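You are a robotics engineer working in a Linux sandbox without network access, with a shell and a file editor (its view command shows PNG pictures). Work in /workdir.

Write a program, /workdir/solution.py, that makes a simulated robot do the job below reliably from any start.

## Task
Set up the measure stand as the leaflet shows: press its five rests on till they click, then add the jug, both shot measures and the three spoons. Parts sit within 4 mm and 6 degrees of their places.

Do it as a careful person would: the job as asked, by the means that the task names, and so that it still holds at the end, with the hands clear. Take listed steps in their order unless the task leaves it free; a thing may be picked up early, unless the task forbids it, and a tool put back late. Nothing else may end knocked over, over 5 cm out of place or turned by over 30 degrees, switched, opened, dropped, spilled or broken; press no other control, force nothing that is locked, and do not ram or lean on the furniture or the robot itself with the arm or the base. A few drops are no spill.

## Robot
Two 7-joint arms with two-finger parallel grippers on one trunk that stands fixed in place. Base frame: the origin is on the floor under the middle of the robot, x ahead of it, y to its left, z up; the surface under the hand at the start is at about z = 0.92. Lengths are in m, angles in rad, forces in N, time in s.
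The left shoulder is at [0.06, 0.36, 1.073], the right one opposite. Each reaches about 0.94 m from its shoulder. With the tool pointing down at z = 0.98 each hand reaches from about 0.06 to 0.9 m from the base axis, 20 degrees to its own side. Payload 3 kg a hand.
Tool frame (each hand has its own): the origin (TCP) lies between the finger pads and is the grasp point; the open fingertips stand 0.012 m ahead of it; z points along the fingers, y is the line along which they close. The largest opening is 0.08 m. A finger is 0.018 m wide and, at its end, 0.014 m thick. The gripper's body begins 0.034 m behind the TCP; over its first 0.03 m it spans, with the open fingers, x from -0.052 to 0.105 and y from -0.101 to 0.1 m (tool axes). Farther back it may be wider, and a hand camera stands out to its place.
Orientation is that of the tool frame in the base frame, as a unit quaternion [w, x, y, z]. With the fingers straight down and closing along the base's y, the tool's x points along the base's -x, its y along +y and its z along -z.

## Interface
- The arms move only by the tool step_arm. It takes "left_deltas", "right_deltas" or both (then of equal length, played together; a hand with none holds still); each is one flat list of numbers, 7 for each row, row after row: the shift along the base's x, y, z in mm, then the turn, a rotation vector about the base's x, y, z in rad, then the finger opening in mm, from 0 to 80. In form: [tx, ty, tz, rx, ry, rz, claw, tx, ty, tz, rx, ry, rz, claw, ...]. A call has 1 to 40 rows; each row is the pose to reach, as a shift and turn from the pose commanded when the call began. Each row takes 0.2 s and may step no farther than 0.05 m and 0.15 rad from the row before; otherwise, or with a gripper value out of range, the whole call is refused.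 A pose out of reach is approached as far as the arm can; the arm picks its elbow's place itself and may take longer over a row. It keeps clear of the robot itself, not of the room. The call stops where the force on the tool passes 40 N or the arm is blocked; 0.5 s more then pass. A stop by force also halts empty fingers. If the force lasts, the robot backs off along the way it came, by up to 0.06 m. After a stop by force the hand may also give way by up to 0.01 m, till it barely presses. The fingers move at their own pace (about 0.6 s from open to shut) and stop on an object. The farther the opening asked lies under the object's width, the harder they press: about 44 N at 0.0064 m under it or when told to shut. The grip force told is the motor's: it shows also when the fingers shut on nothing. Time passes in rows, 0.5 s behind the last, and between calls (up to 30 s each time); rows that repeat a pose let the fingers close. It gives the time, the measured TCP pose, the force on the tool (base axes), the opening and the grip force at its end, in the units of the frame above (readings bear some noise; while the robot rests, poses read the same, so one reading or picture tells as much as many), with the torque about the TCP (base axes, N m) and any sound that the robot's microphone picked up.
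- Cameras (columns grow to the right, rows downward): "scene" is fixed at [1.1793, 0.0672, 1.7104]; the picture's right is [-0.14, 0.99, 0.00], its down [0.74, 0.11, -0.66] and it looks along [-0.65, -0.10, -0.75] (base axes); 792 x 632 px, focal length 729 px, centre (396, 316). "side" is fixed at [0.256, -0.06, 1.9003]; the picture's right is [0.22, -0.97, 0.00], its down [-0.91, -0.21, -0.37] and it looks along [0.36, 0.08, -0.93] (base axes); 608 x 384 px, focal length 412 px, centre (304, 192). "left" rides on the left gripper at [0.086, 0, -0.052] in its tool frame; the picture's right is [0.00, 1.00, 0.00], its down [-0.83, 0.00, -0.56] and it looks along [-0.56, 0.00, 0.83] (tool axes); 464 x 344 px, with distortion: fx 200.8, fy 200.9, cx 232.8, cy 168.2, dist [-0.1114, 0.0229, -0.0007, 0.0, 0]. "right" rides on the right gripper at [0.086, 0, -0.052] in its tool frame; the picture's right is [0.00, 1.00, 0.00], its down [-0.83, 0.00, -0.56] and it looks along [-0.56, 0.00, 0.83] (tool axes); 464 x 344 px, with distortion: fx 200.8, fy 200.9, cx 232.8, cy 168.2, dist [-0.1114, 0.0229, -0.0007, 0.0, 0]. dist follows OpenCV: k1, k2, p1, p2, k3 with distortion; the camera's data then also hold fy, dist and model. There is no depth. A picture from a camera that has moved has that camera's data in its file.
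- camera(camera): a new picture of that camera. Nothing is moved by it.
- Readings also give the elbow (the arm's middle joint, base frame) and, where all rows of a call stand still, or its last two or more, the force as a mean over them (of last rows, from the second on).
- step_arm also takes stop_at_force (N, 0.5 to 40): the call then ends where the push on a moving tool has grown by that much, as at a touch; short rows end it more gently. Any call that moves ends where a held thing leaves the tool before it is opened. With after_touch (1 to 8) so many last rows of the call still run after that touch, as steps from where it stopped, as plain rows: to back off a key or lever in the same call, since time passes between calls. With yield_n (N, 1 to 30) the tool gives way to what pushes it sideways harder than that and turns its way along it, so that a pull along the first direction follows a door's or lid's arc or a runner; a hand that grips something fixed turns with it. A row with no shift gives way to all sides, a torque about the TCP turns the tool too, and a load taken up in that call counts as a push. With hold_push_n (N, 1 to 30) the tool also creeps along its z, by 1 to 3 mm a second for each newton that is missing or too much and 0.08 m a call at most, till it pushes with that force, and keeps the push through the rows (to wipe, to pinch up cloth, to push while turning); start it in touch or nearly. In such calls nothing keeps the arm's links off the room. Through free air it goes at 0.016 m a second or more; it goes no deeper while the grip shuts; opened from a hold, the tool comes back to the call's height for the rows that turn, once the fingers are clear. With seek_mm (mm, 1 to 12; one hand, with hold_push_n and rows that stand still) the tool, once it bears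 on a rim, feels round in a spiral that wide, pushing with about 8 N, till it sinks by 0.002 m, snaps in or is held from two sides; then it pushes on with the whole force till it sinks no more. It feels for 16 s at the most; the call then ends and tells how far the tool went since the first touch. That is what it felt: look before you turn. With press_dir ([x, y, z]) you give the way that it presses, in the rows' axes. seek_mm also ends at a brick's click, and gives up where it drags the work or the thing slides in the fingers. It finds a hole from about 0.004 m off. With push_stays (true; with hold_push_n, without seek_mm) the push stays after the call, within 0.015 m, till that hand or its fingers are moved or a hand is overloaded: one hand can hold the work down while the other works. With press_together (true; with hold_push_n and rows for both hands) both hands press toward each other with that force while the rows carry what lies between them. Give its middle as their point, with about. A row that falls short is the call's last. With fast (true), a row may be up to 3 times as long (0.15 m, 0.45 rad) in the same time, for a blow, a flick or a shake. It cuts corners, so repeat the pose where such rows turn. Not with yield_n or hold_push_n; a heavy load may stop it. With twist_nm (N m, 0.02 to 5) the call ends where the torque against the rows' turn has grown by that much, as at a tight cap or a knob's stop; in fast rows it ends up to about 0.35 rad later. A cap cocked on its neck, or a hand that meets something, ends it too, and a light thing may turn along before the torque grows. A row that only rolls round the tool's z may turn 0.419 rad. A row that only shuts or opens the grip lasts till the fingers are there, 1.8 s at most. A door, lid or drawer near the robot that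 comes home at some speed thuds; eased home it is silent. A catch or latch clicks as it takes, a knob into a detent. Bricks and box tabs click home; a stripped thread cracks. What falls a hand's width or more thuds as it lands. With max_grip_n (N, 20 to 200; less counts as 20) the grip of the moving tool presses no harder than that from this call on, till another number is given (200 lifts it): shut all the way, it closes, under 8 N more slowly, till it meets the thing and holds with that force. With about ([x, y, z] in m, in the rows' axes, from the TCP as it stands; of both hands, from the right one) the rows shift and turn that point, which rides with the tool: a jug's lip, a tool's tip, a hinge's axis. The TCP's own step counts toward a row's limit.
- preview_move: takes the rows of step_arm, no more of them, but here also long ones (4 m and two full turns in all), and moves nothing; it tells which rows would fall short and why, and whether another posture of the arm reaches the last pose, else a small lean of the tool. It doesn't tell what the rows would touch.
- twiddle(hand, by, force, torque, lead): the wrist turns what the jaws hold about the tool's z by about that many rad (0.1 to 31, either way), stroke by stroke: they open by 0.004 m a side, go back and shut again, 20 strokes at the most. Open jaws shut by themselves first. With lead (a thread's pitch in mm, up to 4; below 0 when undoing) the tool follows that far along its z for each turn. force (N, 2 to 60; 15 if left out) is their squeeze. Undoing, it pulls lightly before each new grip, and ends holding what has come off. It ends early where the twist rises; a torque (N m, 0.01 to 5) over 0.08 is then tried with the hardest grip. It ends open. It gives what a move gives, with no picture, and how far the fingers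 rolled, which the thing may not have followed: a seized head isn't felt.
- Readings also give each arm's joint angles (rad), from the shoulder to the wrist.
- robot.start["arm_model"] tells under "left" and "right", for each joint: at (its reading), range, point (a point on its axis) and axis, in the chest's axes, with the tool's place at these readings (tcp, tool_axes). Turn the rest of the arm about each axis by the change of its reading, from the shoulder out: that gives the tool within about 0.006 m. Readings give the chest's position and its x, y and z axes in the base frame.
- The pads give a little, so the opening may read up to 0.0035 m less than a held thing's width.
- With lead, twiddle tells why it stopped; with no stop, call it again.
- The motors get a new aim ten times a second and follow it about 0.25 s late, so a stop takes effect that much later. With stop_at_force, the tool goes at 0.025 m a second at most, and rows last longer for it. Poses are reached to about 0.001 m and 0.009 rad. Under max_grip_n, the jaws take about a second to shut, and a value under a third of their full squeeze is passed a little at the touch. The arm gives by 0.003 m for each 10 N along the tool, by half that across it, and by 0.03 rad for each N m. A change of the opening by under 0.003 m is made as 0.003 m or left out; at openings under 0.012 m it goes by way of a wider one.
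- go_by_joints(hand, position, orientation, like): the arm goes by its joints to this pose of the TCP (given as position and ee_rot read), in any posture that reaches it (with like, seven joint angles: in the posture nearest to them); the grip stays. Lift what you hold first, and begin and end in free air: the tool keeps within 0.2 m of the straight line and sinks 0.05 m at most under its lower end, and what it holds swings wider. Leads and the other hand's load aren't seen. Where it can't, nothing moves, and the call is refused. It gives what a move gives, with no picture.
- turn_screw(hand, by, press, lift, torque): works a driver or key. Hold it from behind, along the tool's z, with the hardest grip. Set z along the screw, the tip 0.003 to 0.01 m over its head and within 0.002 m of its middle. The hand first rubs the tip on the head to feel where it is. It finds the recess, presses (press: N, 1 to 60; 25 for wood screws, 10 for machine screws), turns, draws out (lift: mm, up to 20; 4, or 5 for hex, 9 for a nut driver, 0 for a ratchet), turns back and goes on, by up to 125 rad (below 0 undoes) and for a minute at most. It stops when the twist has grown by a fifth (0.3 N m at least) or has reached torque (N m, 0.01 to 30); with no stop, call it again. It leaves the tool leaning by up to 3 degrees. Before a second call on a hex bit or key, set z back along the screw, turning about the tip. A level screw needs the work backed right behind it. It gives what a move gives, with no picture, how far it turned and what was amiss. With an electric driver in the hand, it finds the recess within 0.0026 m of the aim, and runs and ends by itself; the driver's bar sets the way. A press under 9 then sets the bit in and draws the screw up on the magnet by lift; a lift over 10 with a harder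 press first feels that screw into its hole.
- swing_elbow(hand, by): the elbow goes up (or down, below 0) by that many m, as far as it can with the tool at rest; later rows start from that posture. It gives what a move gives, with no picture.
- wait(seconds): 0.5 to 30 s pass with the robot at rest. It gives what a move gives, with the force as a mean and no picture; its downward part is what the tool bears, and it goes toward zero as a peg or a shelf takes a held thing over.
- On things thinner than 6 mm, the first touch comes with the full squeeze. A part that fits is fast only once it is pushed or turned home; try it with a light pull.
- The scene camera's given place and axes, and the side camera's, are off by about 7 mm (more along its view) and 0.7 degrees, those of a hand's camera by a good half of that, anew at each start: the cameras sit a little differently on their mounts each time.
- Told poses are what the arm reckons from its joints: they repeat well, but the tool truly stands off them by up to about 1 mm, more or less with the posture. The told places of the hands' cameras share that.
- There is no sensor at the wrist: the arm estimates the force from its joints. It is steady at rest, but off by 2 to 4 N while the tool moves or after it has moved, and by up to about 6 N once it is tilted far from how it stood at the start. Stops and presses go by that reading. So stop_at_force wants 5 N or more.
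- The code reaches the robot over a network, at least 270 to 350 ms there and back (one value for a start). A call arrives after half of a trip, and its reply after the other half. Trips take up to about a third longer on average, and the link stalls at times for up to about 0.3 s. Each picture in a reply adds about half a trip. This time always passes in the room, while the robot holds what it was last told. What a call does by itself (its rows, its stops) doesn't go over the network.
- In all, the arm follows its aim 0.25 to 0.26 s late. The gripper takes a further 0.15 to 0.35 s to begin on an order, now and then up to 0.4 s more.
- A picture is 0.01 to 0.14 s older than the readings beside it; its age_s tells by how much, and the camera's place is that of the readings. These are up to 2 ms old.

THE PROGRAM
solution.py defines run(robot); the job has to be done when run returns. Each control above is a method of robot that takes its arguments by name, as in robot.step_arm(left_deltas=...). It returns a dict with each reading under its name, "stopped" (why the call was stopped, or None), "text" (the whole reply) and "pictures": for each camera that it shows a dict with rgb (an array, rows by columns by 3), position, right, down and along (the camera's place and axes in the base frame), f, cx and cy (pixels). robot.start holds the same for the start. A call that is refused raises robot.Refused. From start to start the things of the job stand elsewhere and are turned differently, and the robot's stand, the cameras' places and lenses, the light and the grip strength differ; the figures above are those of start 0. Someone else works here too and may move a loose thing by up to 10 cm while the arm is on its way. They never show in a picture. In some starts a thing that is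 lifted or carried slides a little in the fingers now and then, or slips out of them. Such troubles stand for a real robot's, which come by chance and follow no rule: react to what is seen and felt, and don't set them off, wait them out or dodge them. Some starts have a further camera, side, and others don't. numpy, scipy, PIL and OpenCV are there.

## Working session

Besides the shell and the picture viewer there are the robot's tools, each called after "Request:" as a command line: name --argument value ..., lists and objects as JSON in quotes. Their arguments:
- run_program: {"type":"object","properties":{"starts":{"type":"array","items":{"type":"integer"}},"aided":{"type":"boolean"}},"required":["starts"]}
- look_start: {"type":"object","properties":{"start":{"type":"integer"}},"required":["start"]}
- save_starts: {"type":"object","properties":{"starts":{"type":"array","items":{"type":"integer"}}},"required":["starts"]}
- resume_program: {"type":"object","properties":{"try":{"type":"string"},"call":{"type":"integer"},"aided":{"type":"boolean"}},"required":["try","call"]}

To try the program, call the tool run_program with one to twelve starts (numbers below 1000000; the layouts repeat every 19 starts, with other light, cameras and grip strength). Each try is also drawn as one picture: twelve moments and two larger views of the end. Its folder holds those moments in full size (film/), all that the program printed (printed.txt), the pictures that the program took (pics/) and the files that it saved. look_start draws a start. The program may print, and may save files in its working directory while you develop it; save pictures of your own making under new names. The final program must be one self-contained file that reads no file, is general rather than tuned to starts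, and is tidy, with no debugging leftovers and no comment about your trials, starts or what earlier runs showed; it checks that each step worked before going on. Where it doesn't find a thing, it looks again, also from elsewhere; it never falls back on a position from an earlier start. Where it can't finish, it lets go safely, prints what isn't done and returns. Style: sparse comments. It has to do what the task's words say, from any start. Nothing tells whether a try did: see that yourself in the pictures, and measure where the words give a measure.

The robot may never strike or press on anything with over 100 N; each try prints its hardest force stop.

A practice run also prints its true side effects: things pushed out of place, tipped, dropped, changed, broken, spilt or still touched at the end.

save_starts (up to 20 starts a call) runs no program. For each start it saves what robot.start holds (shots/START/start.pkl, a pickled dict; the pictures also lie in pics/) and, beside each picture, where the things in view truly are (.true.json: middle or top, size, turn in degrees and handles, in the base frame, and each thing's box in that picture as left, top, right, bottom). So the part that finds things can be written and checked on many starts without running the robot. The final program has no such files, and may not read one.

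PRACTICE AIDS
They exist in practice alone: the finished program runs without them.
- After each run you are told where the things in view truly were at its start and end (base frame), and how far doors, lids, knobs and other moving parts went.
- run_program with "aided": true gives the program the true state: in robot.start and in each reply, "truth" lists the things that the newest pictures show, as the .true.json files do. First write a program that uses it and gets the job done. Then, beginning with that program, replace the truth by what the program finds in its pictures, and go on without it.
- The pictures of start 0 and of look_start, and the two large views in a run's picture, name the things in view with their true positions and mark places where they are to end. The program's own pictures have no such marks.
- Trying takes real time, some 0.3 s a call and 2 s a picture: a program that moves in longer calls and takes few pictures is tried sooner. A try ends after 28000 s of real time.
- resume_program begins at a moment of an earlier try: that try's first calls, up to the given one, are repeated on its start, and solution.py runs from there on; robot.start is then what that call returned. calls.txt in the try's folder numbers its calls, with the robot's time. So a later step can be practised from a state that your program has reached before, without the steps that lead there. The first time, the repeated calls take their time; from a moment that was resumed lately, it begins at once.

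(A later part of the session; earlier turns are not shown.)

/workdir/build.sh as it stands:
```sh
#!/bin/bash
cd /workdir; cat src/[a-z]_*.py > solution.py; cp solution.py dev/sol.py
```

```bash
cd /workdir && ./build.sh && python3 -c "import ast;ast.parse(open('solution.py').read())" && wc solution.py && sed -n 1,480p solution.py
```

```text
  2166  12823 106028 solution.py
"""Sets up the measure stand as its leaflet shows.

Parts are found by fitting their shapes to the hand cameras' pictures. Poses are 4x4 matrices in
the base frame; a part's origin is the middle of its underside, with z up.
"""
import copy
import dataclasses
import itertools

import cv2
import numpy as np
from scipy.ndimage import maximum_filter1d
from scipy.spatial import ConvexHull
from scipy.spatial.transform import Rotation

MM = 0.001
DEG = np.pi / 180
X, Y, Z = np.eye(3)
DOWN = np.diag([-1.0, 1, -1, 1])
HANDS = ("right", "left")


class Trouble(Exception):
    """A step did not work; the scene has to be looked at again."""


# ---------------------------------------------------------------- geometry

def first(item):
    return item[0]


def unit(v):
    return v / np.maximum(np.linalg.norm(v, axis=-1, keepdims=True), 1e-12)


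def shift(*xyz):
    pose = np.eye(4)
    pose[:3, 3] = xyz[0] if len(xyz) == 1 else xyz
    return pose


def turn(vector, about=None):
    pose = np.eye(4)
    pose[:3, :3] = cv2.Rodrigues(np.asarray(vector, float))[0]
    if about is not None:
        pose[:3, 3] = about - pose[:3, :3] @ about
    return pose


def inv(pose):
    out = np.eye(4)
    out[:3, :3] = pose[:3, :3].T
    out[:3, 3] = -out[:3, :3] @ pose[:3, 3]
    return out


def apply(pose, points):
    return np.asarray(points) @ pose[:3, :3].T + pose[:3, 3]


def offset(a, b):
    """The turn and the shift, in base axes, that lead from pose a to pose b."""
    return np.r_[Rotation.from_matrix(b[:3, :3] @ a[:3, :3].T).as_rotvec(), b[:3, 3] - a[:3, 3]]


def nudge(pose, step):
    return shift(step[3:]) @ turn(step[:3], pose[:3, 3]) @ pose


def distance(a, b):
    step = offset(a, b)
    return np.linalg.norm(step[3:]), np.linalg.norm(step[:3])


def wrap(angle, period=2 * np.pi):
    return (angle + period / 2) % period - period / 2


def yaw_of(pose):
    return np.arctan2(pose[..., 1, 0] - pose[..., 0, 1], pose[..., 0, 0] + pose[..., 1, 1])


def tilt_of(pose):
    return np.arccos(np.clip(pose[..., 2, 2], -1, 1))


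def swing(a, b):
    """The least turn that takes direction a to direction b."""
    axis = np.cross(a, b)
    return turn(unit(axis) * np.arctan2(np.linalg.norm(axis), a @ b))


def directions(spacing):
    """Unit vectors spread evenly, about this angle apart."""
    n = int(4 * np.pi / spacing ** 2)
    z, angle = np.linspace(1, -1, n), np.arange(n) * np.pi * (3 - np.sqrt(5))
    return np.c_[np.sqrt(1 - z * z) * np.cos(angle), np.sqrt(1 - z * z) * np.sin(angle), z]


def disc(radius, step, levels=(0,)):
    """Shifts on a grid within a level circle, at each of these heights."""
    ticks = np.arange(-int(radius / step + 0.01), int(radius / step + 0.01) + 1) * step
    return np.array([(x, y, z) for x in ticks for y in ticks for z in levels if np.hypot(x, y) <= radius * 1.2])


def box(xs, ys, zs):
    return np.array(list(itertools.product(xs, ys, zs)), float) * MM


def circle(r, z, x=0, y=0, ry=None, n=36):
    a = np.arange(n) * 2 * np.pi / n
    return np.c_[x + r * np.cos(a), y + (ry or r) * np.sin(a), np.full(n, z)] * MM


def lathe(profile, x=0, y=0, n=36):
    return np.vstack([circle(r, z, x, y, n=n) for r, z in profile])


# ---------------------------------------------------------------- shapes (sizes in mm)

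class Shape:
    """Convex solids, whose joint outline shows, and wires: edges seen from the side they face.

    An edge's sign is 1 where the shape's colour lies inside it, -1 where outside, 0 if unknown.
    """

    def __init__(self, solids, wires=(), colour=None, glass=()):
        self.solids, self.wires, self.colour = solids, wires, colour
        self.bulk = [*solids, *glass]
        self.corners = np.vstack(self.bulk)
        self.middle = (self.corners.min(0) + self.corners.max(0)) / 2
        self.pivot = wires[0][0][1:].mean(0) if wires else self.middle
        self.radius = np.linalg.norm(self.corners - self.middle, axis=1).max()

    def edges(self, relative, spacing):
        """Points, tangents and signs along the edges that a camera sees."""
        def flatten(points):
            seen = apply(relative, points)
            return seen[:, :2] / np.maximum(seen[:, 2:], 0.005)

        def walk(path):
            length = np.r_[0, np.cumsum(np.linalg.norm(np.diff(np.clip(flatten(path), -3, 3), axis=0), axis=1))]
            at = np.arange(min(spacing, length[-1]) / 2, length[-1], spacing)
            i = np.clip(np.searchsorted(length, at) - 1, 0, len(path) - 2)
            share = (at - length[i]) / np.maximum(length[i + 1] - length[i], 1e-9)
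            return path[i] + share[:, None] * (path[i + 1] - path[i]), path[i + 1] - path[i]

        hulls, found = [], []
        for solid in self.solids:
            flat = flatten(solid)
            ring = cv2.convexHull(flat.astype(np.float32), returnPoints=False)[:, 0]
            ring = np.r_[ring, ring[0]]
            outward = unit(np.diff(flat[ring], axis=0))[:, ::-1] * [1, -1]
            hulls.append((outward, (outward * flat[ring[:-1]]).sum(1)))
            found.append(walk(solid[ring]))
        owner = np.concatenate([np.full(len(p), i) for i, (p, _) in enumerate(found)])
        points, tangents = (np.vstack(a) for a in zip(*found))
        if len(hulls) > 1:
            normals = unit(flatten(points + 1e-3 * tangents) - flatten(points))[:, ::-1] * [1, -1]
            beside = flatten(points) + normals * 0.8 / FOCAL
            free = np.ones(len(points), bool)
            for i, (outward, limit) in enumerate(hulls):
                free &= (owner == i) | ((beside @ outward.T - limit).max(1) > 0)
            points, tangents = points[free], tangents[free]
        signs = np.ones(len(points))
        eye = inv(relative)[:3, 3]
        for wire, facing, sign in self.wires:
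            if unit(eye - wire.mean(0)) @ facing > 0.15:
                more = walk(wire)
                points, tangents = np.vstack([points, more[0]]), np.vstack([tangents, more[1]])
                signs = np.r_[signs, np.full(len(more[0]), sign)]
        return points, tangents, signs


def loop(points, facing=Z, sign=0):
    return np.vstack([points[::-1], points[-1:]]), facing, sign


def finger_solids(gap):
    """The fingers in the tool frame."""
    half = gap / MM / 2
    finger = [np.vstack([box((-9, 9), (half, half + 14), (12,)), box((-9, 9), (half, half + 15), (-6,))]),
              np.vstack([box((-9, 9), (half + 7, half + 15), (-4,)),
                         box((-10.5, 10.5), (half + 8, half + 26.5), (-28,))]),
              box((-10.5, 10.5), (half, half + 26.5), (-24, -40))]
    return finger + [solid * [1, -1, 1] for solid in finger]


def fork_shape():
    corners = ((3, 24.3), (8.3, 24.3), (10.3, 37.9), (8.3, 37.9), (3, 30.8))
    prong = np.array([(x, y, z) for x, z in corners for y in (-2.9, 2.9)]) * MM
    return Shape([lathe([(8.45, 0), (8.45, 24.3)], n=24), prong, prong * [-1, 1, 1]], colour="brass")


def handle_rest_shape():
    blocks = (((-41.8, 41.8), 27.3), ((-14, 14), 33.9), ((33.2, 41.8), 33.9), ((-41.8, -33.2), 33.9))
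    return Shape([box(xs, (-7, 7), (0, top)) for xs, top in blocks], colour="black")


def cup_shape(radius, height):
    return Shape([lathe([(radius, 0), (radius, height)])], [loop(circle(radius - 3.1, height))], "black")


def measure_shape(height):
    return Shape([lathe([(18.35, 0), (18.35, height)])], [loop(circle(17.9, height))])


def spoon_shape(radius, depth, length):
    bowl = lathe([(radius * np.sin(a), depth * (1 - np.cos(a))) for a in np.linspace(0.2, np.pi / 2, 6)], n=28)
    return Shape([bowl, box((-7.3, 7.3), (radius - 1, length), (depth - 1.4, depth))],
                 [loop(circle(radius - 1, depth))])


def bar_spoon_shape():
    """Its origin is the middle of the shaft."""
    def rod(radius, start, end, n):
        return lathe([(radius, start), (radius, end)], n=n)[:, [0, 2, 1]]

    bowl = np.vstack([circle(14 * np.sin(a), 1 - 8.5 * np.cos(a), 0, -116, 21 * np.sin(a), 28)
                      for a in np.linspace(0.2, np.pi / 2, 4)])
    return Shape([bowl, rod(1.8, -96, 136, 8), rod(12.8, 134.8, 136.8, 24)],
                 [loop(circle(13.3, 1, 0, -116, 20.3))], "glitter")


def jug_shape():
    """Its handle points along y; of the clear body only the rim shows."""
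    def rim(radius):
        points = circle(radius, 108, n=72)
        spout = np.exp(-(np.arctan2(points[:, 0], -points[:, 1]) / (18 * DEG)) ** 2)
        points[:, :2] *= 1 + spout[:, None] * 12.3 / radius
        return points

    ball = lathe([(5.9 * np.sin(a), 5.9 * np.cos(a)) for a in np.linspace(0.15, 3, 7)], n=12)
    path = np.array([(0, 54, 98.8), (0, 75, 99), (0, 90.4, 88), (0, 90, 65), (0, 87.2, 36), (0, 72, 27.7), (0, 47, 24)])
    handle = [np.vstack([ball + a * MM, ball + b * MM]) for a, b in zip(path, path[1:])]
    return Shape(handle, [loop(rim(51), Z, 1), loop(rim(48.6), Z, -1)], "dark", [np.vstack([circle(38, 0), rim(51)])])


STAND_TOP, PEG_TOP = 14, 21.7
RINGS = {"jug": (16, 105, 40), "double measure": (40, 25, 20), "single measure": (-8, -12, 20)}
PEGS = ((-52, 90), (-52, -60), (46, -75), (-18, -75), (37.3, -135), (-9.8, -135))


def stand_shape():
    wires = [loop(circle(3.05, PEG_TOP, x, y, n=16), Z, -1) for x, y in PEGS]
    for x, y, r in RINGS.values():
        wires += [loop(circle(r - 0.25, PEG_TOP, x, y, n=64), Z, 1), loop(circle(r + 3.15, PEG_TOP, x, y, n=64), Z, -1)]
    return Shape([box((-67.2, 67.2), (-164.6, 164.6), (0, STAND_TOP - 0.4))], wires, "dark")


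def ring_solids(x, y, radius):
    inner, outer = (circle(r, PEG_TOP, x, y, n=20) for r in (radius, radius + 3.3))
    return list(np.stack([inner, outer, np.roll(inner, 1, 0), np.roll(outer, 1, 0)], 1))


STAND = stand_shape()
STAND_BULK = [box((-67.5, 67.5), (-165, 165), (0, STAND_TOP)), *(circle(3, PEG_TOP, *peg) for peg in PEGS),
              *(solid for ring in RINGS.values() for solid in ring_solids(*ring))]
BOARD_TOP, BOARD_PEGS = 8, (135, 90, 35, -25, -73, -137)
BOARD = Shape([box((-25, 25), (-155, 155), (0, BOARD_TOP))], glass=[circle(3, 12, 0, y) for y in BOARD_PEGS])
BOARD_FACE = Shape([box((-25, 25), (-155, 155), (BOARD_TOP - 0.1, BOARD_TOP))], colour="beech")


# ---------------------------------------------------------------- pictures

FOCAL, MIDDLE, SIZE = 200.0, np.array([260.0, 182.0]), (520, 364)
TABLE = 0.92
AREA, CELL, GRID = np.array([[0.15, -0.75], [1.05, 0.85]]), 2 * MM, (450, 800)


class View:
    """A hand camera's picture, undistorted and white-balanced."""

    def __init__(self, picture, hand, tool, gap, mounts):
        self.hand, self.tool, self.gap, self.mounts = hand, tool, gap, mounts
        axes = np.c_[picture["right"], picture["down"], picture["along"]]
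        self.told = shift(picture["position"])
        self.told[:3, :3] = Rotation.from_matrix(axes).as_matrix()
        lens = np.array([[picture["f"], 0, picture["cx"]],
                         [0, picture.get("fy", picture["f"]), picture["cy"]], [0, 0, 1]])
        ideal = np.array([[FOCAL, 0, MIDDLE[0]], [0, FOCAL, MIDDLE[1]], [0, 0, 1]])
        u, v = cv2.initUndistortRectifyMap(lens, np.array(picture.get("dist", [0.0] * 5), float),
                                           None, ideal, SIZE, cv2.CV_32F)
        rgb = np.ascontiguousarray(picture["rgb"], np.float32)
        rgb = cv2.remap(rgb, u, v, cv2.INTER_CUBIC, borderMode=cv2.BORDER_REPLICATE)
        rows, columns = picture["rgb"].shape[:2]
        self.framed = (u > 2) & (u < columns - 3) & (v > 2) & (v < rows - 3)
        self.framed[[0, -1]] = self.framed[:, [0, -1]] = False
        self.framed[int(MIDDLE[1] + 0.72 * FOCAL):] = False
        self.clear = self.framed & ~grow(self.cover([apply(tool, solid) for solid in finger_solids(gap)]), 3)
        self.rgb, self.cache = np.clip(rgb, 0, 255) / self._white(rgb), {}

    def without(self, solids, outlines=(), colour=None):
        """The view less what these solids cover, the edges of these (shape, pose) pairs and what has this colour."""
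        lines = grow(self.tone(colour) > 0.5, 1) if colour else np.zeros(SIZE[::-1], bool)
        for shape, pose in outlines:
            u, v = np.round(Contour(shape, pose, self, 1.0).uv).astype(int).T
            lines[v, u] = True
        view = copy.copy(self)
        view.cache = {}
        view.clear = self.clear & ~grow(self.cover(solids), 2) & ~grow(lines, 1)
        return view

    def _white(self, rgb):
        pixels = rgb[::3, ::3][self.clear[::3, ::3]]
        pale = pixels[pixels.min(1) >= np.percentile(pixels.min(1), 70)]
        return np.maximum(np.median(pale, 0), 30).astype(np.float32)

    @property
    def pose(self):
        return self.told @ self.mounts[self.hand]

    def project(self, points):
        seen = apply(inv(self.pose), points)
        return FOCAL * seen[..., :2] / np.maximum(seen[..., 2:], 0.005) + MIDDLE

    def cover(self, solids):
        mask = np.zeros(SIZE[::-1], np.uint8)
        for solid in solids:
            if apply(inv(self.pose), solid)[:, 2].min() > 0.005:
                hull = cv2.convexHull(np.clip(self.project(solid), -4000, 4000).astype(np.float32))
                cv2.fillConvexPoly(mask, np.round(hull * 8).astype(np.int32), 1, shift=3)
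        return mask > 0

    def from_above(self, image, height):
        """An image laid out on a level plane, and how much it counts there."""
        camera = inv(self.pose)
        lens = np.array([[FOCAL, 0, MIDDLE[0]], [0, FOCAL, MIDDLE[1]], [0, 0, 1]])
        plane = lens @ np.c_[camera[:3, 1] * CELL, camera[:3, 0] * CELL, apply(camera, [*AREA[0], height])]
        rays = np.dstack([*np.meshgrid(*(np.arange(n) for n in SIZE)), np.ones(SIZE[::-1])]) @ np.linalg.inv(lens).T
        weight = (ramp(-unit(rays) @ self.pose[2, :3], 0.5, 0.75) * self.clear).astype(np.float32)
        return [cv2.warpPerspective(a, plane, GRID[::-1], flags=cv2.INTER_LINEAR | cv2.WARP_INVERSE_MAP)
                for a in (image, weight)]

    def tone(self, colour):
        """How well each pixel has this colour, from 0 to 1."""
        if colour not in self.cache:
            r, g, b = cv2.GaussianBlur(self.rgb, (0, 0), 0.7).transpose(2, 0, 1)
            self.cache[colour] = COLOURS[colour](r, g, b).astype(np.float32)
        return self.cache[colour]

    def slope(self, colour):
        """A tone's gradient (with no colour, the edges of any kind) and whether the pixel is clear."""
        if ("slope", colour) not in self.cache:
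            if colour:
                field = np.dstack(gradient(self.tone(colour), 1.2)) * 3.5
            else:
                field = edge_field(self.rgb)
            self.cache["slope", colour] = np.dstack([field * self.clear[..., None], self.clear]).astype(np.float32)
        return self.cache["slope", colour]


def grow(mask, pixels):
    return cv2.dilate(mask.astype(np.uint8), np.ones((2 * pixels + 1, 2 * pixels + 1), np.uint8)) > 0


def gradient(image, blur):
    image = cv2.GaussianBlur(image, (0, 0), blur)
    return [cv2.Sobel(image, -1, *d, scale=0.125) for d in ((1, 0), (0, 1))]


def edge_field(rgb):
    """Edges of either sign, as vectors of twice their normal's angle."""
    gx, gy = gradient(rgb, 0.6)
    mean = np.full((1, 3), 1 / 3, np.float32)
    along, across = cv2.transform(gx * gx - gy * gy, mean), cv2.transform(2 * gx * gy, mean)
    field = np.dstack([along, across]) / (cv2.magnitude(along, across) + 0.025 ** 2)[..., None]
    return cv2.GaussianBlur(field, (0, 0), 0.7)


def ramp(value, zero, one):
    return np.clip((value - zero) / (one - zero), 0, 1)


COLOURS = {
    "dark": lambda r, g, b: 3 * (1 - r),
    "black": lambda r, g, b: ramp(g, 0.55, 0.38) * ramp((r + 0.05) / (b + 0.05), 1.33, 1.16),
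    "brass": lambda r, g, b: ramp((g - b) / (r + 0.05), 0.255, 0.34) * ramp(r - b, 0.1, 0.2),
    "glitter": lambda r, g, b: ramp(np.sqrt(np.abs(cv2.cornerMinEigenVal(np.ascontiguousarray(g), 3))), 0.004, 0.02),
    "walnut": lambda r, g, b: ramp((r + 0.02) / (g + 0.02), 1.12, 1.25) * ramp(g, 0.65, 0.5),
    "beech": lambda r, g, b: ramp((r + 0.02) / (b + 0.02), 1.3, 1.5) * ramp(g, 0.35, 0.5),
}


def pick(image, uv):
    """The pixels nearest to these places."""
    u = np.clip((uv[..., 0] + 0.5).astype(np.int32), 0, SIZE[0] - 1)
    v = np.clip((uv[..., 1] + 0.5).astype(np.int32), 0, SIZE[1] - 1)
    return image[v, u]


def sample(image, uv):
    uv = uv.astype(np.float32)
    return cv2.remap(image, uv[..., 0], uv[..., 1], cv2.INTER_LINEAR)


class Contour:
    """Where a shape's edges should be in a view: points, pixels and outward normals."""

    def __init__(self, shape, pose, view, spacing=3.0, masked=True):
        camera = view.pose
        relative = inv(camera) @ pose
        points, tangents, signs = shape.edges(relative, spacing / FOCAL)
        seen, tangents = apply(relative, points), tangents @ relative[:3, :3].T
        depth = np.maximum(seen[:, 2:], 0.005)
        flat = seen[:, :2] / depth
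        along = unit(tangents[:, :2] - flat * tangents[:, 2:])
        normal = np.c_[along[:, 1], -along[:, 0]]
        uv = FOCAL * flat + MIDDLE
        keep = pick(view.clear if masked else view.framed, uv) & (seen[:, 2] > 0.02)
        self.uv, self.normal, self.signs, self.seen, self.points = uv, normal, signs, seen, apply(camera, seen)
        self.pull_seen = FOCAL * np.c_[normal, -(normal * flat).sum(1)] / depth
        self.pull = self.pull_seen @ camera[:3, :3].T
        self.keep(keep)

    def keep(self, which):
        for name, values in list(vars(self).items()):
            setattr(self, name, values[which])

    def search(self, view, reach, colour=None):
        """How far out along each normal the picture's edge lies (px), and how clear it is."""
        steps = np.arange(-reach - 1.5, reach + 1.6, 0.5)
        line = self.uv[:, None] + steps[:, None] * self.normal[:, None]
        side = self.normal[:, None, ::-1] * [1, -1]
        image = view.tone(colour) if colour else view.rgb
        profile = sum(sample(image, line + k * side) for k in (-1, 0, 1)) / 3
        change = profile[:, :-2] - profile[:, 2:]
        edge = change * self.signs[:, None] * 0.3 if colour else np.sqrt((change ** 2).mean(2))
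        edge = np.maximum(edge, 0) * pick(view.clear, line[:, 1:-1])
        before, peak, after = edge[:, :-2], edge[:, 1:-1], edge[:, 2:]
        strength = peak / (peak + 0.04) * (peak > before) * (peak >= after) * (peak > 0.012)
        best = np.argmax(strength * np.exp(-0.7 * (steps[2:-2] / reach) ** 2), 1)
        at = np.arange(len(best)), best
        bend = np.minimum(before[at] - 2 * peak[at] + after[at], -1e-6)
        return steps[2:-2][best] + np.clip(0.25 * (before[at] - after[at]) / bend, -0.3, 0.3), strength[at]


def spread(turns, shifts):
    return np.r_[np.broadcast_to(turns, 3) * DEG, np.broadcast_to(shifts, 3) * MM]


def fit(shape, pose, views, slack, reaches=(4, 3, 2, 2, 1.5), colour=None, calibrate=False, prior=None, axes=np.eye(3)):
    """Moves a pose till the shape's edges lie on the pictures' edges.

    slack is how far it may stray from the prior, in these axes; with calibrate the cameras' mounts are fitted too.
    """
    prior = pose if prior is None else prior
    hands = sorted({v.hand for v in views}) if calibrate else []
    stiffness = np.diag(np.r_[slack, np.tile(spread(0.5, (4, 4, 8)), len(hands))] ** -2.0)
    both = np.kron(np.eye(2), axes)
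    stiffness[:6, :6] = both @ stiffness[:6, :6] @ both.T
    for reach in reaches:
        strayed = np.concatenate([offset(prior, pose)] + [offset(np.eye(4), views[0].mounts[h]) for h in hands])
        normal, pull = stiffness.copy(), -stiffness @ strayed
        for view in views:
            contour = Contour(shape, pose, view)
            if len(contour.uv) < 4:
                continue
            gap, strength = contour.search(view, reach, colour)
            weight = strength ** 2 / (1 + (gap / (0.45 * reach)) ** 2) ** 2
            rows = np.zeros((len(gap), len(stiffness)))
            rows[:, :6] = np.c_[np.cross(contour.points - pose[:3, 3], contour.pull), contour.pull]
            if calibrate:
                at = 6 + 6 * hands.index(view.hand)
                rows[:, at:at + 6] = -np.c_[np.cross(contour.seen, contour.pull_seen), contour.pull_seen]
            normal += (rows.T * weight) @ rows
            pull += (rows.T * weight) @ gap
        step = np.linalg.solve(normal, pull)
        pose = nudge(pose, step[:6])
        for i, hand in enumerate(hands):
            mounts = views[0].mounts
            mounts[hand] = mounts[hand] @ nudge(np.eye(4), step[6 + 6 * i:12 + 6 * i])
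    return pose


# ---------------------------------------------------------------- searching

def peaks(score, apart, least, count):
    """The places on the table where a map is highest."""
```

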